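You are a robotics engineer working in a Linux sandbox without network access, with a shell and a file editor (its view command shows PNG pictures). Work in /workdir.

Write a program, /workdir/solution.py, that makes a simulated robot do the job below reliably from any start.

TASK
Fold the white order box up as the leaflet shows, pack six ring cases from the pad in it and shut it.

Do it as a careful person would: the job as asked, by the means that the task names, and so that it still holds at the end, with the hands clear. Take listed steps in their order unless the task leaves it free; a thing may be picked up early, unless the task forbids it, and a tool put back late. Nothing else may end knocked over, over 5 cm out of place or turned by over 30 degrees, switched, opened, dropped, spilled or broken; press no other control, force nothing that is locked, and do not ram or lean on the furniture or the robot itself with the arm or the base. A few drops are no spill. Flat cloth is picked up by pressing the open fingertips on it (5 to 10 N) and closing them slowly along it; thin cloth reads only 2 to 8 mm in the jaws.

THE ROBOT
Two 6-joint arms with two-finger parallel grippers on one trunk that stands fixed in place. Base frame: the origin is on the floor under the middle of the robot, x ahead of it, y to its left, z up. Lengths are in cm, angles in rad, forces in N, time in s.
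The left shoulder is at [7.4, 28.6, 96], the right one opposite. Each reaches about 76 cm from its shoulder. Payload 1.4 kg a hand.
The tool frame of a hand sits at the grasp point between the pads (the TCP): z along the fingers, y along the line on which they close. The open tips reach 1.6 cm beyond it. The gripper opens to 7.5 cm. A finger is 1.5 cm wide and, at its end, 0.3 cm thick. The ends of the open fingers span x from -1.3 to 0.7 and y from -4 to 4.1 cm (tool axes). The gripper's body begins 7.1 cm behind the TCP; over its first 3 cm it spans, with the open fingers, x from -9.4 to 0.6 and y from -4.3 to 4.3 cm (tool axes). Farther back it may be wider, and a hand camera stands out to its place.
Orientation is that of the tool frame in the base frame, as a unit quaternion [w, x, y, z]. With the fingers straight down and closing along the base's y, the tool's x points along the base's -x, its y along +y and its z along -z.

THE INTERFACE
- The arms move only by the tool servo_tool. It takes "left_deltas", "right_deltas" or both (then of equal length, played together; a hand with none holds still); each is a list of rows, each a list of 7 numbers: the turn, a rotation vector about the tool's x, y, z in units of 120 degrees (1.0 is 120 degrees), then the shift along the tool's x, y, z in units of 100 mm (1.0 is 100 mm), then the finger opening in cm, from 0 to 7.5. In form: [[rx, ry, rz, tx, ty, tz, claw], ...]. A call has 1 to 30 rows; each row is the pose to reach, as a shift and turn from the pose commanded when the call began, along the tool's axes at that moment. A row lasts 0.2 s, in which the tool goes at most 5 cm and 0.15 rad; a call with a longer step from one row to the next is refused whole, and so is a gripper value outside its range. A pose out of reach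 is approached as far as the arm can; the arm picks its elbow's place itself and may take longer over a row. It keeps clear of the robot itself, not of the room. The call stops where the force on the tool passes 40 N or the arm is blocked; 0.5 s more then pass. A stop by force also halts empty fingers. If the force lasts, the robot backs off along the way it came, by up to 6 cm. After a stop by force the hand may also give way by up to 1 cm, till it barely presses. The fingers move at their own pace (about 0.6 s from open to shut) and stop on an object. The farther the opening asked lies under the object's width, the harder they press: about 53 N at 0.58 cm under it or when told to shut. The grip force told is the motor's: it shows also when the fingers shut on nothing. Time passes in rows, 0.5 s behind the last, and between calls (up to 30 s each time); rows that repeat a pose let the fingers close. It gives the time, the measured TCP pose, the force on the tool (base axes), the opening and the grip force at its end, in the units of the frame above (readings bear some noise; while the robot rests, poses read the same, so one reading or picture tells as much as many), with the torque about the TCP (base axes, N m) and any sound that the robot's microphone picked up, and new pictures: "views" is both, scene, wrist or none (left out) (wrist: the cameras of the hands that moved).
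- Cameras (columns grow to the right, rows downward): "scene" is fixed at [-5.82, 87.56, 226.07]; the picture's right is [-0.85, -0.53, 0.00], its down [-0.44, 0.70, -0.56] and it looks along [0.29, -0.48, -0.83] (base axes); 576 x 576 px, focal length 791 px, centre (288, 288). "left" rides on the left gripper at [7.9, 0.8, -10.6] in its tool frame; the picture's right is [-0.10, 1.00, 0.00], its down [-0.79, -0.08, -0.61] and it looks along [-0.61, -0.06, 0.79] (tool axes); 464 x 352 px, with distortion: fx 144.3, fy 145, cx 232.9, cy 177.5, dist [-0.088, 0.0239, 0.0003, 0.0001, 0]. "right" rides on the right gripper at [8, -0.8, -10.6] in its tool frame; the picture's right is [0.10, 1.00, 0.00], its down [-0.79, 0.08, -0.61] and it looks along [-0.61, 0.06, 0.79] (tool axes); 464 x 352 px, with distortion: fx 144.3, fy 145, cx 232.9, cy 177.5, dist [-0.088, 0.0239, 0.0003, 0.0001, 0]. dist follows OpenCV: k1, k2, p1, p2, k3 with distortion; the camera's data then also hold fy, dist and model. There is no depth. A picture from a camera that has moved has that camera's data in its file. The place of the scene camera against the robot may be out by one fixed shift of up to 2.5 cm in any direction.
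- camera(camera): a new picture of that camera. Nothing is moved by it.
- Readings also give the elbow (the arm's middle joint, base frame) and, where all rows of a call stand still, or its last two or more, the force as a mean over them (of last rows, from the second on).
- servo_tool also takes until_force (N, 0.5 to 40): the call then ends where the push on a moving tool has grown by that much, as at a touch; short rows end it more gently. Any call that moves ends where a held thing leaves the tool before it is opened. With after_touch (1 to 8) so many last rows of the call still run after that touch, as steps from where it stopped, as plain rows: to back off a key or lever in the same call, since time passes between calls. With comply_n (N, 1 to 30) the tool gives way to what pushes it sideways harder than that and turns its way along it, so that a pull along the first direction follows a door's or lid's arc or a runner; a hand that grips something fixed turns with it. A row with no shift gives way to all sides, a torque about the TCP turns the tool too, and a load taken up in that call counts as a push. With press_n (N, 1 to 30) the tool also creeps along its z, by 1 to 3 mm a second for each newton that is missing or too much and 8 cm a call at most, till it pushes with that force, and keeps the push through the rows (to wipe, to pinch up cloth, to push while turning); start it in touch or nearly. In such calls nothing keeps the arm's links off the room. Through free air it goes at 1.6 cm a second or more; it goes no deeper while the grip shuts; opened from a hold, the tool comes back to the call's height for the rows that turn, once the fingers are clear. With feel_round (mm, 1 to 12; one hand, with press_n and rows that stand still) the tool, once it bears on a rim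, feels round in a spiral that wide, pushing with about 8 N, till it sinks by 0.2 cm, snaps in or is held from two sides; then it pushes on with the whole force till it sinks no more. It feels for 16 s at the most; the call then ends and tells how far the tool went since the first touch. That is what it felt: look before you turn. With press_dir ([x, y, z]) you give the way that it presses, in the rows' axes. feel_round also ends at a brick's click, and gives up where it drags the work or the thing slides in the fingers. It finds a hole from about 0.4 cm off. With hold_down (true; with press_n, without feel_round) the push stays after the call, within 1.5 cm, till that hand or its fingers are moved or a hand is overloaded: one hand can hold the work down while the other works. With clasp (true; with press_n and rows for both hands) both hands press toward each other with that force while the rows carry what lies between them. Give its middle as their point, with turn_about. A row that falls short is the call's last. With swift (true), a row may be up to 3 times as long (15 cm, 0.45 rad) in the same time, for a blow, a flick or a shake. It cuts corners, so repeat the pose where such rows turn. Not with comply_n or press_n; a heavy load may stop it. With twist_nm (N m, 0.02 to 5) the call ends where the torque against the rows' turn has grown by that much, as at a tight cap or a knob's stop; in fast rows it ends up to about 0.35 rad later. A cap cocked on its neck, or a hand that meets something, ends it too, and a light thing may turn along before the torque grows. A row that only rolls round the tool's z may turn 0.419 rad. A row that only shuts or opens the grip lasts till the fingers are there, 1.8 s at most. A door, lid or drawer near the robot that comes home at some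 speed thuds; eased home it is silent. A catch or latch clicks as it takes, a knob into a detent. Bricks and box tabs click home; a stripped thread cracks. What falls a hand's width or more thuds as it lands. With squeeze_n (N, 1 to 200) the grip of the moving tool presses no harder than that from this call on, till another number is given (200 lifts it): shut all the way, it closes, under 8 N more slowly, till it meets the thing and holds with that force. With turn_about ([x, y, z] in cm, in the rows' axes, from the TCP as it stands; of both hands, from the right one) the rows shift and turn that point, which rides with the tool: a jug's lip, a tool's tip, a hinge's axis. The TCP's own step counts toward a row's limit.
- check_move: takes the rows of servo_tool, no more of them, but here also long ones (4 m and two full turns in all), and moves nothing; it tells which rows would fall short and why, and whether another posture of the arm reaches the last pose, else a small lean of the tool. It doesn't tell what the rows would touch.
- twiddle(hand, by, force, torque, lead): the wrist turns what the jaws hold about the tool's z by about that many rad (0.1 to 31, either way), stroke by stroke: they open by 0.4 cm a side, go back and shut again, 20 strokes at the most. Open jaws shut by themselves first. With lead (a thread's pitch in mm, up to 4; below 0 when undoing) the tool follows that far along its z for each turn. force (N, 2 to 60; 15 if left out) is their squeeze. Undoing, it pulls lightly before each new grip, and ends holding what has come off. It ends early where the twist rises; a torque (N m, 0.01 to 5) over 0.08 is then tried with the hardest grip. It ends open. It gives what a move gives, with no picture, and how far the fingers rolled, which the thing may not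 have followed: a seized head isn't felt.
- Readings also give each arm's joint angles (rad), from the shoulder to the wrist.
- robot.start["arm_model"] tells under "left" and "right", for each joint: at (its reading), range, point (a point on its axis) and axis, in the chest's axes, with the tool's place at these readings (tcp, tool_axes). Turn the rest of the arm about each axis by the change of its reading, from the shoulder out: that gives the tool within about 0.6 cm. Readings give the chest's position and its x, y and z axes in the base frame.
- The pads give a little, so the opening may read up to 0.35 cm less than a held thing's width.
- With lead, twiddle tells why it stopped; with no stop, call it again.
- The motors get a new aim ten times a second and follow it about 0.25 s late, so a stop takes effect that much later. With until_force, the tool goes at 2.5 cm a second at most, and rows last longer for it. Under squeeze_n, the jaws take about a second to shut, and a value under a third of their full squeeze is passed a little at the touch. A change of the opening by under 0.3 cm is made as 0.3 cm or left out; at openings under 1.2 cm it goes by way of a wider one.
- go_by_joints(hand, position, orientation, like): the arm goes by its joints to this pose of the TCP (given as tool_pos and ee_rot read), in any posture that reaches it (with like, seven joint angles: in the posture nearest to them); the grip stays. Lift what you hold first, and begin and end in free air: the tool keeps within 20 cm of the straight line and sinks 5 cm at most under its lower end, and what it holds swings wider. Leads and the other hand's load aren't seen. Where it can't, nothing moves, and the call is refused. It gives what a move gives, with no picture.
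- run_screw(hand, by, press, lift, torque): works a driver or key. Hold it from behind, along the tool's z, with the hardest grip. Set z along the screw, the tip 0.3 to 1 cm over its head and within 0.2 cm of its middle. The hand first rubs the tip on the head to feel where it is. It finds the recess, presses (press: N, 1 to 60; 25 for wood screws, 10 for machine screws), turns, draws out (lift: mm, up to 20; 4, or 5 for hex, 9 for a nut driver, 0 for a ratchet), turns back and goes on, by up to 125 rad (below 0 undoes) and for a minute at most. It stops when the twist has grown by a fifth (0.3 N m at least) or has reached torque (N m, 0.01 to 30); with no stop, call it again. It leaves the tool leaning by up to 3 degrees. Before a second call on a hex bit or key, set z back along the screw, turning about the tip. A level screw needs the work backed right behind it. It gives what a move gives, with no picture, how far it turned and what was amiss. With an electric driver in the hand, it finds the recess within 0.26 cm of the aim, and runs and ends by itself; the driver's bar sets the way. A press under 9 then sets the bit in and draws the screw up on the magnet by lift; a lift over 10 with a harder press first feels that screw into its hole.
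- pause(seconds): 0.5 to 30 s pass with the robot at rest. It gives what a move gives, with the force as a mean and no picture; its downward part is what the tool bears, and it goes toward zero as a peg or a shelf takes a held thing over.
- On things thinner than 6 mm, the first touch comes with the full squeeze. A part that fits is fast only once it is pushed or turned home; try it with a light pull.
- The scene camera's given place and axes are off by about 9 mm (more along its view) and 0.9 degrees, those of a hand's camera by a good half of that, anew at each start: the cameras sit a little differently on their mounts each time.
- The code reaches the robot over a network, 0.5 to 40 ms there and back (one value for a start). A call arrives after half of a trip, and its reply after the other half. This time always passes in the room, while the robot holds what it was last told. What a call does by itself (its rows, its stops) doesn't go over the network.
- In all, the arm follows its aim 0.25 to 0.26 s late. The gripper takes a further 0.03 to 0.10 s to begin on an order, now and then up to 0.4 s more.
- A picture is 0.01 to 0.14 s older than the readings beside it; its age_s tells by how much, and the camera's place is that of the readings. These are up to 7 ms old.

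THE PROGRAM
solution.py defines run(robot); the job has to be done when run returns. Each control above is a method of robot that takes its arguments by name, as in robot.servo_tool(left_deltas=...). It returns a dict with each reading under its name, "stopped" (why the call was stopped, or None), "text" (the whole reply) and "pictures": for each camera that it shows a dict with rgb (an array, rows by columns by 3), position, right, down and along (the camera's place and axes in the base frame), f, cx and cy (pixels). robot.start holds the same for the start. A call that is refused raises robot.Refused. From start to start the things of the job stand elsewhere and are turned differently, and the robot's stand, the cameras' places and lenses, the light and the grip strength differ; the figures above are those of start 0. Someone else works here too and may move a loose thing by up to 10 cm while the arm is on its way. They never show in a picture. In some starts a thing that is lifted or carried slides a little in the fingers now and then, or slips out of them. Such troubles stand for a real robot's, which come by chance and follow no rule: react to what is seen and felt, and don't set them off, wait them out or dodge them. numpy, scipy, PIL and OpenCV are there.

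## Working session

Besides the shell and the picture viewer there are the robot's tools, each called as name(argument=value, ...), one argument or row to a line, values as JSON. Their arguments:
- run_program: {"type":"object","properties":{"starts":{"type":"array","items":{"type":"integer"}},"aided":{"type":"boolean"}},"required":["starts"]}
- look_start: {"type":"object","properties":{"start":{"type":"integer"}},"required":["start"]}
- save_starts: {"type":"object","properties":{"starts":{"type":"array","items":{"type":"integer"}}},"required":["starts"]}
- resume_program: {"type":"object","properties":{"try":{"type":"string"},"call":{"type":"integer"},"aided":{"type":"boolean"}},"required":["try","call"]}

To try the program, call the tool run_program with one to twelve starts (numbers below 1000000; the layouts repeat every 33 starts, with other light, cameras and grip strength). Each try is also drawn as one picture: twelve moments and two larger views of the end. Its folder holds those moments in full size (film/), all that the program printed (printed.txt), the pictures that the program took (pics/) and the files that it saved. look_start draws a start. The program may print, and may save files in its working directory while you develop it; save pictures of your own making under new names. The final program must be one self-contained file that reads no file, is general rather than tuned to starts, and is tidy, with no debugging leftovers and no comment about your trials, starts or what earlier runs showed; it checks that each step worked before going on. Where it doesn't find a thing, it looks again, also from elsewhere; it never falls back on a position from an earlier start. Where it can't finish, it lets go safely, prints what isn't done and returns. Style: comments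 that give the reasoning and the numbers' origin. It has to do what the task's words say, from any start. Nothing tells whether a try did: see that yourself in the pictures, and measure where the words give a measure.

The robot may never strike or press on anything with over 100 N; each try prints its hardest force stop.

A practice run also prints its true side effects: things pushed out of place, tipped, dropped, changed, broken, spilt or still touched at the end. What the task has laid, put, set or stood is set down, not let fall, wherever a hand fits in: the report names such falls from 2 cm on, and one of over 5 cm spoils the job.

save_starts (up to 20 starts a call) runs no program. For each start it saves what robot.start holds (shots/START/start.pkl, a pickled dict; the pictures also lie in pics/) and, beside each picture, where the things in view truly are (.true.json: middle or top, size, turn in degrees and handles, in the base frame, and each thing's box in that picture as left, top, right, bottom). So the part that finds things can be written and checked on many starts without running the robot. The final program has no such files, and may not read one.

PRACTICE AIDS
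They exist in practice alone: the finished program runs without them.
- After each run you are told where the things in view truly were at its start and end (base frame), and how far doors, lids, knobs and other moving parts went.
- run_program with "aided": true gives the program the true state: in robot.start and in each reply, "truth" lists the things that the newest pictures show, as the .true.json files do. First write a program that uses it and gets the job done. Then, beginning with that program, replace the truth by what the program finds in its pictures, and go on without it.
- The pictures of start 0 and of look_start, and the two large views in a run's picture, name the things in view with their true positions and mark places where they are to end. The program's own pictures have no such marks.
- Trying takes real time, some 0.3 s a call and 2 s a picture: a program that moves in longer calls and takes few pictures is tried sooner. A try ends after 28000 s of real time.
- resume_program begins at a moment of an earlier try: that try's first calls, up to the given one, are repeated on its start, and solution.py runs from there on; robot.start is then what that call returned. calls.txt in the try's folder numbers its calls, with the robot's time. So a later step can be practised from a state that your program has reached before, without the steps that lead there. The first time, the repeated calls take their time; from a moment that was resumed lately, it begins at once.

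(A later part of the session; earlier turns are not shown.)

```bash
cd /workdir; cat src/a_core.py src/b_model.py
```

```text
"""Fold the white order box, pack six ring cases in it and shut it.

Lengths are in cm, forces in N and angles in degrees, except joint angles and rotation vectors (rad).
"""
import copy
import re
from contextlib import contextmanager
from functools import partial
from itertools import product, takewhile

import cv2
import numpy as np
from scipy.ndimage import maximum_filter1d
from scipy.optimize import least_squares
from scipy.spatial.transform import Rotation

TABLE = 75.0                                    # height of the table's top
UP = np.array([0.0, 0.0, 1.0])
TIP = np.array([-0.3, 0.0, 1.6])                # middle between the fingers' ends, in tool axes
OPEN = 7.5
DOWN = np.diag([-1.0, 1.0, -1.0])               # fingers down, the camera on the robot's side


class Trouble(Exception):
    """A step that did not work and cannot be made good."""


class OutOfReach(Trouble):
    """A step that the arms cannot do where the box is."""


def need(found, what):
    """Passes on what was found; where there is nothing, `what` is out of reach."""
    if not found:
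        raise OutOfReach(f'{what} is out of reach')
    return found


def sin(degrees):
    return np.sin(np.radians(degrees))


def cos(degrees):
    return np.cos(np.radians(degrees))


def unit(v):
    return np.asarray(v, float) / np.linalg.norm(v)


def turn(vector):
    return Rotation.from_rotvec(vector).as_matrix()


def turn_of(R):
    return Rotation.from_matrix(R).as_rotvec()


def yawed(degrees):
    return turn(np.radians(degrees) * UP)


def wrapped(degrees):
    return (degrees + 180) % 360 - 180


def tool_axes(along, closing):
    """Orientation with the fingers pointing `along` and closing as nearly along `closing` as they can."""
    z = unit(along)
    y = unit(closing - z * (z @ closing))
    return np.column_stack([np.cross(y, z), y, z])


# ---------------------------------------------------------------------------------------------- arms

class Arm:
    """Closed-form model of one arm (lengths from robot.start["arm_model"]) and its calibration.

    A waypoint is an array of the six joint angles, as the motors read them, and the finger opening.
    """
    LOW = np.array([-2.583, -1.536, 0.45, -1.536, 0.035, -2.059])     # the elbow is kept off full stretch
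    HIGH = np.array([3.019, 2.059, 3.054, 1.536, 3.107, 2.059])
    STIFFNESS = np.array([7500, 7500, 7500, 1000, 1000, 1000.0])      # N cm per rad, measured by pressing
    UPPER, FORE, BEND = 26.4, 25.23, 0.2402
    PARK = np.array([-0.3, 0.05, 1.7, 1.3, np.pi / 2, -0.3, OPEN])    # high up, and out of the other arm's way

    def __init__(self, name, start):
        self.name = name
        self.side = 1 if name == 'right' else -1
        self.root = np.array([6.0, -30.0 * self.side, 96.0])
        self.offsets = np.zeros(6)              # true joint angles less the readings
        self.shift = np.zeros(3)                # true place of the arm less the nominal one
        self.mount = np.zeros(6)                # turn and shift of the camera on its mount, in tool axes
        self.read(start)
        self.sent = np.r_[self.q, min(OPEN, self.width)]      # the waypoint that the robot aims at
        self.lost = False                       # whether a stop has left that aim in doubt

    def read(self, reply):
        self.q = np.delete(reply[self.name + '_joint angles'], 2)     # the third reading is a dummy
        self.width = reply[self.name + '_gripper_width']
        self.grip = reply[self.name + '_grasp_force']
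        self.force = np.array(reply[self.name + '_ft_force'])
        w, x, y, z = reply[self.name + '_ee_rot']
        self.reading = np.array(reply[self.name + '_tool_pos']), Rotation.from_quat([x, y, z, w]).as_matrix()

    def forward(self, q):
        """Nominal TCP position, tool axes and Jacobian at joint angles q."""
        azimuth = self.side * q[0]
        out = np.array([np.cos(azimuth), np.sin(azimuth), 0])
        across = np.cross(UP, out)

        def link(angle):
            return out * np.sin(angle) + UP * np.cos(angle)

        shoulder = self.root + 2 * out
        elbow = shoulder + self.UPPER * link(q[1])
        wrist = elbow + self.FORE * link(q[1] + q[2] - self.BEND)
        stem = link(q[1] + q[2] + q[3])
        centre = wrist + 7.4 * stem
        x0 = np.cross(across, stem)
        swing = self.side * (np.pi / 2 - q[4])
        z = stem * np.cos(swing) + across * np.sin(swing)
        x = x0 * np.cos(self.side * q[5]) + np.cross(z, x0) * np.sin(self.side * q[5])
        p = centre + 4.4 * x + 16.64 * z
        axes = np.array([self.side * UP, across, across, across, self.side * x0, self.side * z])
        points = np.array([self.root, shoulder, elbow, wrist, centre, centre])
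        return p, np.column_stack([x, np.cross(z, x), z]), np.c_[np.cross(axes, p - points), axes].T

    def inverse(self, p, R):
        """Nominal joint angles for a TCP pose; NaN where the pose is too far."""
        centre = p - 4.4 * R[:, 0] - 16.64 * R[:, 2] - self.root
        azimuth = np.arctan2(centre[1], centre[0])
        out = np.array([np.cos(azimuth), np.sin(azimuth), 0])
        across = np.cross(UP, out)
        z = R[:, 2]
        pitch = np.arctan2(z @ out, z[2]) % (2 * np.pi)
        stem = out * np.sin(pitch) + UP * np.cos(pitch)
        wrist = centre - 7.4 * stem
        r, h = wrist @ out - 2, wrist[2]
        c = (r * r + h * h - self.UPPER ** 2 - self.FORE ** 2) / (2 * self.UPPER * self.FORE)
        if abs(c) > 1:
            return np.full(6, np.nan)
        fold = np.arccos(c)
        raised = np.arctan2(r, h) - np.arctan2(self.FORE * np.sin(fold), self.UPPER + self.FORE * c)
        x0 = np.cross(across, stem)
        return np.array([self.side * azimuth, raised, fold + self.BEND, pitch - raised - fold - self.BEND,
                         np.pi / 2 - self.side * np.arcsin(np.clip(z @ across, -1, 1)),
                         self.side * np.arctan2(R[:, 0] @ np.cross(z, x0), R[:, 0] @ x0)])

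    def slack(self, waypoint):
        """How far (rad) a waypoint keeps off the joints' limits; below 0 it is out of reach."""
        q = waypoint[:6]
        return -1.0 if np.isnan(q).any() else min((q - self.LOW).min(), (self.HIGH - q).min())

    def facing(self, point, pitch=0.0):
        """Tool axes for an unbent wrist at this point, the fingers pitched outward from straight down."""
        return yawed(np.degrees(np.arctan2(*(point - self.root)[1::-1]))) @ turn([0, -np.radians(pitch), 0]) @ DOWN

    def tip(self, q=None):
        """True middle between the fingers' ends, and true tool axes."""
        p, R, _ = self.forward((self.q if q is None else q[:6]) + self.offsets)
        return p + self.shift + R @ TIP, R

    def aim(self, tip, R, opening, push=None, at=None):
        """Waypoint that truly puts the fingers' ends at `tip`, pushing with the force `push` at the point `at`.

        The joints are springs, so a force is made by commanding each joint past its place by torque / stiffness.
        """
        p = tip - R @ TIP
        q = self.inverse(p - self.shift, R)
        if push is not None and not np.isnan(q).any():
            lever = (tip if at is None else at) - p
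            q = q + self.forward(q)[2].T @ np.r_[push, np.cross(lever, push)] / self.STIFFNESS
        return np.r_[q - self.offsets, opening]


class Rig:
    """The robot: plays waypoints on one arm or both and keeps the readings."""

    def __init__(self, robot):
        self.robot = robot
        self.left, self.right = self.arms = [Arm(name, robot.start) for name in ('left', 'right')]
        self.reply = robot.start
        self.clicks = 0                         # how many the microphone has heard
        self.edge = None                        # x of the table's near edge

    def take(self, reply):
        self.reply = reply
        self.clicks += 'click' in reply['text']
        for arm in self.arms:
            arm.read(reply)
        return reply

    @staticmethod
    def rows_between(arm, a, b):
        """Rows needed from waypoint a to b: a row may go 5 cm and 0.15 rad."""
        steps = np.linspace(a[:6], b[:6], 5)
        poses = [arm.forward(q)[:2] for q in steps]
        pace = max(max(np.linalg.norm(p1 - p0) / 4.6, np.linalg.norm(turn_of(R0.T @ R1)) / 0.14)
                   for (p0, R0), (p1, R1) in zip(poses, poses[1:]))
        return max(1, int(np.ceil(4 * pace)))

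    @staticmethod
    def rows(arm, way):
        """Waypoints as the robot takes them: turns and shifts from its present aim, in the tool's axes."""
        p0, R0, _ = arm.forward(arm.sent)
        poses = [arm.forward(w) for w in way]
        return {arm.name + '_deltas': [[*(turn_of(R0.T @ R) / np.radians(120)).tolist(), *(R0.T @ (p - p0) / 10).tolist(),
                                        float(np.clip(w[6], 0, OPEN))] for w, (p, R, _) in zip(way, poses)]}

    def clear(self, arm, way):
        """Whether an arm can take these waypoints without meeting its limits, the trunk or the other arm."""
        if min(map(arm.slack, way)) < 0.02:
            return False
        some = list(np.linspace(arm.sent, way[0], 4)[1:-1]) + [way[i] for i in np.linspace(0, len(way) - 1, 12).astype(int)]
        return 'fall short' not in self.robot.check_move(**self.rows(arm, some))['text']

    def steps(self, arm, way):
        return [w for a, b in zip([arm.sent, *way], way) for w in np.linspace(a, b, self.rows_between(arm, a, b) + 1)[1:]]

    def move(self, arm, *way):
        """Take an arm through waypoints. True if it got to the end."""
        need(min(map(arm.slack, way)) > -0.03, f'a pose of the {arm.name} hand')
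        steps, slides = self.steps(arm, way), 0
        while steps:
            part, steps = steps[:30], steps[30:]
            reply = self.take(self.robot.servo_tool(**self.rows(arm, part)))
            arm.sent = part[-1]
            if reply['stopped'] or 'out of reach' in reply['text']:
                log('   STOP', why(self))
                self.after_stop(arm)
                slides += 1
                if 'left the tool' not in str(reply['stopped']) or slides > 4:
                    return False
                # Card that slides between the fingers ends a call as if it were lost. Here it is meant to slide.
                row = int(re.search(r'stopped in row (\d+)', reply['text'])[1])
                steps = self.steps(arm, part[row - 1:] + steps)
        return True

    def after_stop(self, arm):
        """After a stop both arms aim at about where they are. The other one may have been pressing, and does so again."""
        other = self.left if arm is self.right else self.right
        aim = other.sent
        for each in self.arms:
            each.sent, each.lost = np.r_[each.q, each.sent[6]], True
        if abs(aim - other.sent).max() > 0.05:
            self.take(self.robot.servo_tool(**self.rows(other, self.steps(other, [aim]))))
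            other.sent = aim

    def fly(self, arm, *way):
        """A move that ends in free air. Rows are relative, so an aim that is in doubt is set anew there."""
        self.move(arm, *way)
        if arm.lost or abs(arm.q - way[-1][:6]).max() > 0.05:
            p, R, _ = arm.forward(way[-1])
            x, y, z, w = Rotation.from_matrix(R).as_quat()
            try:
                self.take(self.robot.go_by_joints(hand=arm.name, position=p.tolist(), orientation=[w, x, y, z],
                                                  like=np.insert(way[-1][:6], 2, 0).tolist()))
            except self.robot.Refused as refusal:
                log('   REFUSED', str(refusal)[:200])
                raise OutOfReach(f'a pose of the {arm.name} hand is out of reach') from refusal
            log('   resync', arm.name, (arm.q - way[-1][:6]).round(3), self.reply['t'])
            arm.sent, arm.lost = np.r_[way[-1][:6], arm.sent[6]], False

    def travel(self, arm, goal):
        """Go from one place in free air to another, raised where the way by the joints would sag."""
        lowest, way = min(arm.tip(arm.sent)[0][2], arm.tip(goal)[0][2]), []
        for w in np.linspace(arm.sent, goal, 2 + self.rows_between(arm, arm.sent, goal) // 4)[1:-1]:
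            tip, R = arm.tip(w)
            raised = arm.aim(tip + max(0, lowest - tip[2]) * UP, R, w[6])
            way += [raised if arm.slack(raised) > 0 else w]
        self.fly(arm, *way, goal)

    def rise(self, arm):
        """Go straight up, to above the raised lid if the arm can."""
        tip, R = arm.tip(arm.sent)
        way = [arm.aim(tip + z * UP, R, arm.sent[6]) for z in np.arange(3, TABLE + 25 - tip[2], 3)]
        way = list(takewhile(lambda w: arm.slack(w) > 0, way))
        if way:
            self.move(arm, *way)

    def park(self, *arms):
        for arm in arms:
            if abs(arm.PARK - arm.sent).max() > 0.01:
                self.rise(arm)
                self.travel(arm, arm.PARK)

    def first_clear(self, arm, ways):
        """The first of some lists of waypoints that the arm can take, or None."""
        return next((way for way in ways if self.clear(arm, way)), None)

    def view(self, arm=None):
        """A new picture from an arm's camera, or else from the scene camera."""
        name = arm.name if arm else 'scene'
        return View(self.robot.camera(camera=name)['pictures'][name], arm)


class Rehearsal(Rig):
    """Stands in for the rig, so that a step's own checks tell whether it could be done. Nothing moves.

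    The margin, 0 to 1, narrows the joints' ranges and the table, for a place that the box will only get near.
    """

    def __init__(self, rig, margin):
        self.rig, self.edge = rig, rig.edge + margin
        self.left, self.right = self.arms = [copy.copy(arm) for arm in rig.arms]
        for arm in self.arms:
            arm.LOW, arm.HIGH = Arm.LOW + 0.04 * margin, Arm.HIGH - 0.04 * margin

    def clear(self, arm, way):
        return min(map(arm.slack, way)) > 0.02 and self.rig.clear(getattr(self.rig, arm.name), way)

    def move(self, arm, *way):
        arm.sent, arm.q, arm.width = way[-1], way[-1][:6], way[-1][6]
        return True

    fly = travel = move


# ----------------------------------------------------------------------------------------------- box
# Box axes: origin on the table under the middle of the floor panel, Y toward the lid, z up. The left side is at -X.
# The blank's outline and creases were measured in rectified pictures of it.

CARD = 0.3
SIDE_X, EAR_Y, FRONT_Y, TOP_Y, INNER_Y, INNER_END = 10.15, 7.82, -8.16, -13.05, -13.75, -18.55
BACK_Y, LID_Y, FLAP_Y, FLAP_END, WING_X = 8.16, 12.96, 28.35, 32.35, 9.76
SIDE_WIDTH, WING_WIDTH = 4.93, 4.14


def mirrored(points):
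    return [(-x, y) for x, y in points][::-1]


def box_panels():
    """name: (parent, a point of its crease, the crease's axis, outline), all as the blank lies flat."""
    def both(points):
        return points + mirrored(points)

    table = {
        'floor': (None, (0, 0), (1, 0), both([(SIDE_X, FRONT_Y), (SIDE_X, BACK_Y)])),
        'front wall': ('floor', (0, FRONT_Y), (-1, 0), both([(10.3, TOP_Y), (10.3, FRONT_Y)])),
        'wall top': ('front wall', (0, TOP_Y), (-1, 0), both([(9.9, INNER_Y), (9.9, TOP_Y)])),
        'inner wall': ('wall top', (0, INNER_Y), (-1, 0), both(
            [(3.85, INNER_END), (3.95, -18.85), (7.2, -18.85), (7.3, INNER_END), (9.6, INNER_END), (9.9, INNER_Y)])),
        'back wall': ('floor', (0, BACK_Y), (1, 0), both([(10.2, BACK_Y), (10.2, LID_Y)])),
        'lid': ('back wall', (0, LID_Y), (1, 0), both([(WING_X, LID_Y), (WING_X, FLAP_Y)])),
        'lid flap': ('lid', (0, FLAP_Y), (1, 0), both([(9.22, FLAP_Y), (8.1, FLAP_END)])),
    }
    edge = SIDE_X + SIDE_WIDTH
    for hand, s in (('left', -1), ('right', 1)):
        mine = list if s > 0 else mirrored
        side = hand + ' side'
        table[side] = ('floor', (s * SIDE_X, 0), (0, -s),
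                       mine([(SIDE_X, -EAR_Y), (edge, -EAR_Y), (edge, EAR_Y), (SIDE_X, EAR_Y)]))
        table[hand + ' front ear'] = (side, (0, -EAR_Y), (-1, 0), mine(
            [(10.55, -14.0), (13.95, -14.0), (14.9, -12.0), (14.9, -EAR_Y), (10.55, -EAR_Y)]))
        table[hand + ' back ear'] = (side, (0, EAR_Y), (1, 0), mine(
            [(10.55, EAR_Y), (14.9, EAR_Y), (14.9, 11.4), (13.95, 13.35), (10.55, 13.35)]))
        table[hand + ' lid wing'] = ('lid', (s * WING_X, 0), (0, -s), mine(
            [(WING_X, 13.6), (11.2, 14.2), (12.2, 15.3), (13.9, 18.2), (13.9, 26.0), (WING_X, 27.6)]))
    return {name: (parent, np.array([*point, CARD / 2]), np.array([*axis, 0.0]), np.array(outline, float))
            for name, (parent, point, axis, outline) in table.items()}


PANELS = box_panels()
SIDES, FRONT_EARS, BACK_EARS, WINGS = ([f'left {part}', f'right {part}']
                                       for part in ('side', 'front ear', 'back ear', 'lid wing'))


class Box:
    """Where the box is and how far each crease is folded."""

    def __init__(self, x, y, yaw, angles=None):
        self.x, self.y, self.yaw = x, y, yaw
        self.angles = dict.fromkeys(PANELS, 0.0) | (angles or {})

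    @property
    def axes(self):
        return yawed(self.yaw)

    def at(self, X, Y, z=0.0):
        """A point given in box axes, in the base frame."""
        return self.axes @ [X, Y, z] + [self.x, self.y, TABLE]

    def local(self, point):
        return (point - np.array([self.x, self.y, TABLE])) @ self.axes

    def folded(self, angles):
        """The same box with some creases at other angles."""
        return Box(self.x, self.y, self.yaw, self.angles | angles)

    def moved(self, x, y, yaw):
        """The same box in another place."""
        return Box(x, y, yaw, self.angles)

    def panel_poses(self):
        """For each panel, the turn and shift that take its flat coordinates to the base frame."""
        poses = {'floor': (self.axes, self.at(0, 0))}
        for name, (parent, point, axis, _) in PANELS.items():
            if parent:
                R, (Rp, tp) = turn(axis * np.radians(self.angles[name])), poses[parent]
                poses[name] = Rp @ R, Rp @ (point - R @ point) + tp
        return poses


def within(outline, xy):
    """Which of the points xy lie inside a polygon."""
    x, y = np.asarray(xy)[:, :1], np.asarray(xy)[:, 1:2]
    a, b = outline, np.roll(outline, -1, 0)
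    crossing = (b[:, 0] - a[:, 0]) * (y - a[:, 1]) / (b[:, 1] - a[:, 1] + 1e-12) + a[:, 0]
    return (((a[:, 1] > y) != (b[:, 1] > y)) & (x < crossing)).sum(1) % 2 == 1
```

```bash
cd /workdir; cat src/c_vis.py src/c_wtrack.py
```

```text
# -------------------------------------------------------------------------------------------- seeing

class View:
    """A picture with its camera; a hand camera's pose follows the arm's calibration."""

    def __init__(self, picture, arm=None):
        self.data, self.arm = picture, arm
        self.rgb = np.asarray(picture['rgb'])
        u, _, v = np.linalg.svd(np.column_stack([picture['right'], picture['down'], picture['along']]))
        self.R, self.p, self.nudge = u @ v, np.array(picture['position'], float), np.zeros(6)
        if arm:
            p, R = arm.reading
            self.q = arm.q
            self.on_tool = R.T @ self.R, R.T @ (self.p - p)
            self.settle()

    def settle(self):
        self.R, self.p = self.placed(self.arm.offsets, self.arm.shift, self.arm.mount)

    def placed(self, offsets, shift, mount):
        p, R, _ = self.arm.forward(self.q + offsets)
        return R @ turn(mount[:3]) @ self.on_tool[0], p + shift + R @ (self.on_tool[1] + mount[3:])

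    def pixels(self, local):
        """Pixel coordinates of points given in the camera's axes."""
        depth = np.maximum(local[..., 2], 1e-3)
        x, y = local[..., 0] / depth, local[..., 1] / depth
        if 'dist' in self.data:
            k1, k2, p1, p2, _ = self.data['dist']
            r2 = np.minimum(x * x + y * y, 9)
            s = 1 + k1 * r2 + k2 * r2 * r2
            x, y = x * s + 2 * p1 * x * y + p2 * (r2 + 2 * x * x), y * s + p1 * (r2 + 2 * y * y) + 2 * p2 * x * y
        d = self.data                           # the given centre counts from a pixel's corner
        return np.stack([d['f'] * x + d['cx'], d.get('fy', d['f']) * y + d['cy']], -1) - 0.5

    def project(self, points):
        return self.pixels((points - self.p) @ self.R)


def sample(image, uv):
    uv = uv.astype(np.float32)
    return cv2.remap(image, uv[..., 0], uv[..., 1], cv2.INTER_LINEAR, borderMode=cv2.BORDER_REPLICATE)


def flat_outline(step=0.5):
    """Points on the flat blank's rim, with their outward normals."""
    points, normals = [], []
    for *_, outline in PANELS.values():
        for a, b in zip(outline, np.roll(outline, -1, 0)):
            n = int(np.linalg.norm(b - a) / step)
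            if n:
                normal = unit([b[1] - a[1], a[0] - b[0]])
                p = a + (b - a) * ((np.arange(n) + 0.5) / n)[:, None]
                free = ~np.any([within(other, p + gap * normal)
                                for *_, other in PANELS.values() for gap in (0.1, 0.6, 1.2)], 0)
                points += [[*xy, CARD] for xy in p[free]]
                normals += [[*normal, 0]] * free.sum()
    return np.array(points), np.array(normals)


RIM, RIM_NORMALS = flat_outline()


def fit_flat(view, box, spans=(16, 12, 8, 6, 4, 3, 2, 2)):
    """The camera's pose in box axes, from the flat blank's rim; None if the rim doesn't fit."""
    Rc, pc = box.axes.T @ view.R, box.local(view.p)
    grey = cv2.GaussianBlur(view.rgb.astype(np.float32)[:, :, [0, 2]].mean(2), (0, 0), 0.7)
    white = np.percentile(grey, 90)
    for span in spans:
        def seen(points, x=np.zeros(6)):
            return view.pixels((points - pc - x[3:]) @ Rc @ turn(x[:3]))

        uv = seen(RIM)
        along = seen(RIM + 0.05 * np.cross(RIM_NORMALS, UP)) - uv
        normal = np.c_[along[:, 1], -along[:, 0]] / (np.linalg.norm(along, axis=1)[:, None] + 1e-9)
        normal *= np.sign(((seen(RIM + 0.05 * RIM_NORMALS) - uv) * normal).sum(1))[:, None]
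        s = np.arange(-span - 1.5, span + 1.6, 0.25)
        profile = sample(grey, uv[:, None] + normal[:, None] * s[None, :, None])
        drop = profile[:, :-4] - profile[:, 4:]
        k, i = np.argmax(drop[:, 4:-4], 1) + 4, np.arange(len(uv))
        a, b, c = drop[i, k - 1], drop[i, k], drop[i, k + 1]
        found = uv + normal * (s[2:-2][k] + 0.25 * np.clip(0.5 * (a - c) / (a - 2 * b + c - 1e-6), -1, 1))[:, None]
        good = ((((RIM - pc) @ Rc)[:, 2] > 2) & (uv > 3).all(1) & (uv < np.array(grey.shape[::-1]) - 4).all(1)
                & (b > 0.04 * white) & (profile.min(1) > 0.3 * white))
        if good.sum() < 40:
            return None

        def misfit(x):
            return ((seen(RIM[good], x) - found[good]) * normal[good]).sum(1)

        x = np.zeros(6)
        for round_ in range(5):
            r = misfit(x)
            J = np.column_stack([(misfit(x + e * 1e-4) - r) / 1e-4 for e in np.eye(6)])
            weight = 1 / (1 + (r / max(0.4, span / 4 / (1 + round_))) ** 2)
            x -= np.linalg.solve(J.T @ (J * weight[:, None]) + np.diag([100] * 3 + [0.1] * 3), J.T @ (weight * r))
        error = np.median(abs(misfit(x)))
        Rc, pc = Rc @ turn(x[:3]), pc + x[3:]
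    return (Rc, pc) if error < 0.25 and good.sum() > 90 else None


def calibrate(rig, box, sightings, touches):
    """Fit both arms' errors and the blank's place. Gives each sighting's misfit and the worst other one, where 1 is usual.

    sightings: (view, camera pose in box axes); touches: (arm, joint angles with the fingers' ends on the blank).
    """
    home = np.array([0, 0.3, 1.6, 1.24, np.pi / 2, 0])        # fingers down in front of the shoulder
    spread = np.r_[np.radians([0.5, 0.4, 1, 4, 2, 3]), [np.inf] * 3, np.radians([0.4] * 3), [0.5] * 3]

    def misfit(x):
        guess, r = Box(*x[30:]), []
        for view, (Rc, pc) in sightings:
            own = x[:15] if view.arm is rig.left else x[15:30]
            R, p = view.placed(own[:6], own[6:9], own[9:])
            r += [turn_of(R @ (guess.axes @ Rc).T) / np.radians(0.25), (p - guess.at(*pc)) / 0.1]
        for arm, q in touches:
            own = x[:15] if arm is rig.left else x[15:30]
            p, R, _ = arm.forward(q + own[:6])
            lowest = (p + own[6:9] + R @ TIP)[2] - 0.7 * abs(R[2, 0])      # the fingers' ends are 1.4 cm wide
            r += [[(lowest - TABLE - CARD) / (0.03 + 0.2 * abs(R[2, 0]))]]
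        for arm, own in zip(rig.arms, (x[:15], x[15:30])):
            # The readings are within some millimetres at the fingers, however far the hand is turned.
            r += [own / spread, (arm.forward(home + own[:6])[0] + own[6:9] - arm.forward(home)[0]) / 0.4]
        return np.concatenate(r)

    x = np.concatenate([np.r_[arm.offsets, arm.shift, arm.mount] for arm in rig.arms] + [[box.x, box.y, box.yaw]])
    fit = least_squares(misfit, x, loss='soft_l1', f_scale=1.5, x_scale='jac', max_nfev=40)
    for arm, own in zip(rig.arms, (fit.x[:15], fit.x[15:30])):
        arm.offsets, arm.shift, arm.mount = own[:6], own[6:9], own[9:]
    box.x, box.y, box.yaw = fit.x[30:]
    misfits = abs(fit.fun)
    return misfits[:6 * len(sightings)].reshape(-1, 6).max(1), misfits[6 * len(sightings):].max()


# ------------------------------------------------------------------------------- following the box

def panel_edges(step=0.7):
    """For each panel, points along its rim and its crease as the blank lies flat: place, outward normal, is it cut."""
    edges = {}
    for name, (parent, point, axis, outline) in PANELS.items():
        rows = []
        for a, b in zip(outline, np.roll(outline, -1, 0)):
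            count, normal = max(1, round(np.linalg.norm(b - a) / step)), unit([b[1] - a[1], a[0] - b[0]])
            for p in a + (b - a) * ((np.arange(count) + 0.5) / count)[:, None]:
                joined = [other for other in PANELS if other != name and within(PANELS[other][3], [p + 0.1 * normal])[0]]
                if joined in ([], [parent]):
                    rows.append([*p, CARD / 2, *normal, 0, not joined])
        if name == 'floor':                     # the two slots look like cut edges from above
            rows += [[s * X, -7.67, CARD / 2, 0, 1, 0, 1] for s in (1, -1) for X in np.arange(4.2, 7.2, step)]
        edges[name] = np.array(rows, float)
    return edges


EDGES = panel_edges()
CHANCE = 0.3                                    # a pixel that looks less like an edge than this speaks against one
BINS = 8                                        # directions in which a picture's edges are told apart


def with_children(names):
    names = set(names)
    for name, (parent, *_) in PANELS.items():
        if parent in names:
            names.add(name)
    return [name for name in PANELS if name in names]


class Clues:
    """How much each pixel of a picture looks like an edge of the card, from 0 to 1, for each direction of the edge."""

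    def __init__(self, view):
        self.view = view
        rgb = view.rgb.astype(np.float32)
        grey = rgb.mean(2)
        white = np.percentile(grey, 90)
        smooth = cv2.GaussianBlur(np.log(rgb + 0.1 * white), (0, 0), 0.9)
        x, y = (cv2.Sobel(smooth, -1, *order, scale=1 / 8) for order in ((1, 0), (0, 1)))
        xx, xy, yy = (cv2.Sobel(smooth, -1, *order, scale=1 / 4) for order in ((2, 0), (1, 1), (0, 2)))
        energy = []
        for c, s in zip(cos(np.arange(BINS) * 180 / BINS), sin(np.arange(BINS) * 180 / BINS)):
            # An edge is a step, or the dark line of a cut face, or both.
            step, line = x * c + y * s, np.maximum(0, xx * c * c + 2 * xy * c * s + yy * s * s)
            energy += [np.sqrt((step ** 2 + 1.4 * line ** 2).mean(2))]
        strongest = cv2.dilate(np.max(energy, 0), np.ones((5, 5)))
        # The hands, which are black, say nothing either way.
        dark = cv2.morphologyEx((grey < 0.33 * white).astype(np.uint8), cv2.MORPH_OPEN, np.ones((5, 5)))
        self.clear = 1 - cv2.dilate(dark, np.ones((7, 7))).astype(np.float32)
        self.clear[:3] = self.clear[-3:] = self.clear[:, :3] = self.clear[:, -3:] = 0
        likeness = (np.array(energy) / (strongest + 0.002)) ** 2 * np.clip((strongest - 0.012) / 0.025, 0, 1)
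        self.layers = ((likeness - CHANCE) * self.clear).astype(np.float32)
        self.widened = np.array([cv2.blur(cv2.dilate(layer, np.ones((5, 5))), (3, 3)) for layer in self.layers])

    def expected(self, box, names):
        """The points of these panels' edges that should show: place, normal in the picture, weight and panel."""
        view, poses, parts = self.view, box.panel_poses(), []
        for name in names:
            (R, t), rows = poses[name], EDGES[name]
            parent = PANELS[name][0]
            # A crease shows only where it is an outline, with one of its two panels turned away.
            if not parent or (view.p - t) @ R[:, 2] * ((view.p - poses[parent][1]) @ poses[parent][0][:, 2]) > 0:
                rows = rows[rows[:, 6] > 0]
            parts.append(np.c_[rows[:, :3] @ R.T + t, rows[:, 3:6] @ R.T, np.tile(R[:, 2], (len(rows), 1)), rows[:, 6],
                               np.full(len(rows), list(PANELS).index(name))])
        points, out, face, cut, panel = np.split(np.concatenate(parts), [3, 6, 9, 10], 1)
        sight = view.p - points
        sight /= np.linalg.norm(sight, axis=1)[:, None]
        # Where the cut face is turned away, the edge is the rim of the face toward the camera.
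        hidden = np.clip(1 - 4 * (sight * out).sum(1), 0, 1)
        points = points + CARD / 2 * face * (np.sign((sight * face).sum(1)) * hidden)[:, None]
        shows = sight @ view.R[:, 2] < -0.35
        for name, (R, t) in poses.items():
            local, eye = (points - t) @ R - CARD / 2 * UP, (view.p - t) @ R - CARD / 2 * UP
            share = local[:, 2] / (local[:, 2] - eye[2] + 1e-9)
            behind = (share > 0) & (share < 1) & (abs(local[:, 2]) > 0.2)
            shows[behind] &= ~within(PANELS[name][3], (local + share[:, None] * (eye - local))[behind])
        du, dv = (view.project(points + 0.1 * np.cross(face, out)) - view.project(points)).T
        length = np.hypot(du, dv) + 1e-9
        weight = np.clip(length * 2, 0.2, 1) * (0.5 + 0.5 * cut[:, 0])
        return points[shows], (np.c_[-dv, du] / length[:, None])[shows], weight[shows], panel[shows, 0].astype(int)

    def at(self, uv, normal, rough=False):
        """The evidence at these pixels, for edges with these normals."""
        _, height, width = self.layers.shape
        uv = np.clip(uv, 0, [width - 1, height - 1])
        uv[..., 1] += height * (np.round(np.arctan2(normal[:, 1], normal[:, 0]) / np.pi * BINS) % BINS)
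        layers = self.widened if rough else self.layers
        return sample(layers.reshape(-1, width), uv.reshape(-1, *uv.shape[-2:])).reshape(uv.shape[:-1])

    def score(self, box, names):
        points, normal, weight, _ = self.expected(box, names)
        return self.at(self.view.project(points), normal) @ weight if len(points) else 0.0


def slide_to_fit(box, clues, names, reach, swing, step):
    """Try the box at shifts of up to `reach` and turns of up to `swing`, and put it where its edges fit best."""
    shifts = np.array([(x, y, 0) for x, y in product(np.arange(-reach, reach + 1e-6, step), repeat=2)])
    turns = np.linspace(-swing, swing, 2 * int(np.ceil(swing / step / 4)) + 1)
    scores = np.zeros((len(turns), len(shifts)))
    for clue in clues:
        points, normal, weight, _ = clue.expected(box, names)
        for row, angle in zip(scores, turns if len(points) else []):
            turned = (points - box.at(0, 0)) @ yawed(angle).T + box.at(0, 0)
            row += clue.at(clue.view.project(turned + shifts[:, None]), normal, step > 0.5) @ weight
    i, j = np.unravel_index(np.argmax(scores), scores.shape)
    box.x, box.y, box.yaw = box.x + shifts[j, 0], box.y + shifts[j, 1], box.yaw + turns[i]


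def refine(box, clues, loose, span):
    """One least-squares step toward the edges within `span` pixels. The cameras may give a little, as their poses err."""
    names, count = list(PANELS), 3 + len(loose)
    poses, size = box.panel_poses(), count + 6 * len(clues)
    spread = np.r_[2, 2, 0.1, [0.15] * len(loose), [*[np.radians(0.35)] * 3, *[0.15] * 3] * len(clues)]
    A, b = np.diag(spread ** -2.0), np.zeros(size)
    for i, clue in enumerate(clues):
        view, own = clue.view, slice(count + 6 * i, count + 6 * i + 6)
        points, normal, weight, panel = clue.expected(box, names)
        if not len(points):
            continue
        uv, s = view.project(points), np.arange(-span, span + 0.1, 0.25)
        profile = clue.at(uv + s[:, None, None] * normal, normal) - 0.15 * (s[:, None] / span) ** 2
        peak = np.maximum(0, profile - profile.max(0) + 0.15)
        found = s @ peak / peak.sum(0)
        weight = weight * (profile.max(0) > 0.1) * (abs(found) < span - 0.3) / (1 + (found / (0.35 * span)) ** 2) / 1.5 ** 2
        motions = np.zeros((size, len(points), 3))
        motions[:2], motions[2] = np.eye(3)[:2, None], np.cross(UP, points - box.at(0, 0))
        for motion, name in zip(motions[3:], loose):
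            (R, t), (_, point, axis, _) = poses[name], PANELS[name]
            moved = np.isin(panel, [names.index(n) for n in with_children([name])])
            motion[moved] = np.cross(R @ axis, points[moved] - R @ point - t)
        motions[own] = [*-np.cross(np.eye(3)[:, None], points - view.p), *-np.eye(3)[:, None].repeat(len(points), 1)]
        J = ((view.project(points + 1e-3 * motions) - uv) * normal).sum(2) / 1e-3
        A += J * weight @ J.T
        b += J @ (weight * found)
        b[own] -= view.nudge / spread[own] ** 2
    step = np.linalg.solve(A, b)
    box.x, box.y, box.yaw = box.x + step[0], box.y + step[1], box.yaw + np.degrees(step[2])
    for name, change in zip(loose, np.degrees(step[3:])):
        box.angles[name] += change
    for clue, own in zip(clues, step[count:].reshape(-1, 6)):
        clue.view.R, clue.view.p = turn(own[:3]) @ clue.view.R, clue.view.p + own[3:]
        clue.view.nudge += own


def agreement(box, clues, names=PANELS):
    """The share of the expected edges that the pictures show, and how many points that rests on."""
    total = count = 0
    for clue in clues:
        points, normal, weight, _ = clue.expected(box, names)
        if len(points):
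            uv = clue.view.project(points)
            total += clue.at(uv, normal) @ weight
            count += sample(clue.clear, uv[None])[0] @ weight
    return total / max(count, 1) + CHANCE, count


def fold_to_fit(box, clues, name, loose):
    """The score and the box for the best angles of one crease and of the loose creases beyond it."""
    beyond = [n for n in with_children([name])[1:] if n in loose]
    own = [n for n in with_children([name]) if n not in with_children(beyond)]
    angles = np.arange((box.angles[name] + 1) % 3 - 1, 130, 3)
    scores = np.array([sum(clue.score(box.folded({name: angle}), own) for clue in clues) for angle in angles])
    scores -= 0.02 * abs(angles - box.angles[name])           # what doesn't show stays as it was thought to be
    peaks = np.flatnonzero(scores == maximum_filter1d(scores, 5))
    fits = []
    for i in peaks[np.argsort(-scores[peaks])][:3 if beyond else 1]:
        total, guess = scores[i], box.folded({name: angles[i]})
        for child in beyond:
            score, guess = fold_to_fit(guess, clues, child, loose)
            total += score
        fits += [(total, guess)]
    return max(fits, key=lambda fit: fit[0])


def follow(box, clues, loose, reach, swing):
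    """The box as pictures show it: near where it was, with the `loose` creases at any angle."""
    box = box.folded({})
    slide_to_fit(box, clues, PANELS, reach, swing, 0.7)
    slide_to_fit(box, clues, [name for name in PANELS if name not in with_children(loose)], 1.2, 3, 0.3)
    for name in loose:
        if not any(name in with_children([other])[1:] for other in loose):
            box = fold_to_fit(box, clues, name, loose)[1]
    for span in (3, 3, 2.5, 2, 2):
        refine(box, clues, loose, span)
    return box
```

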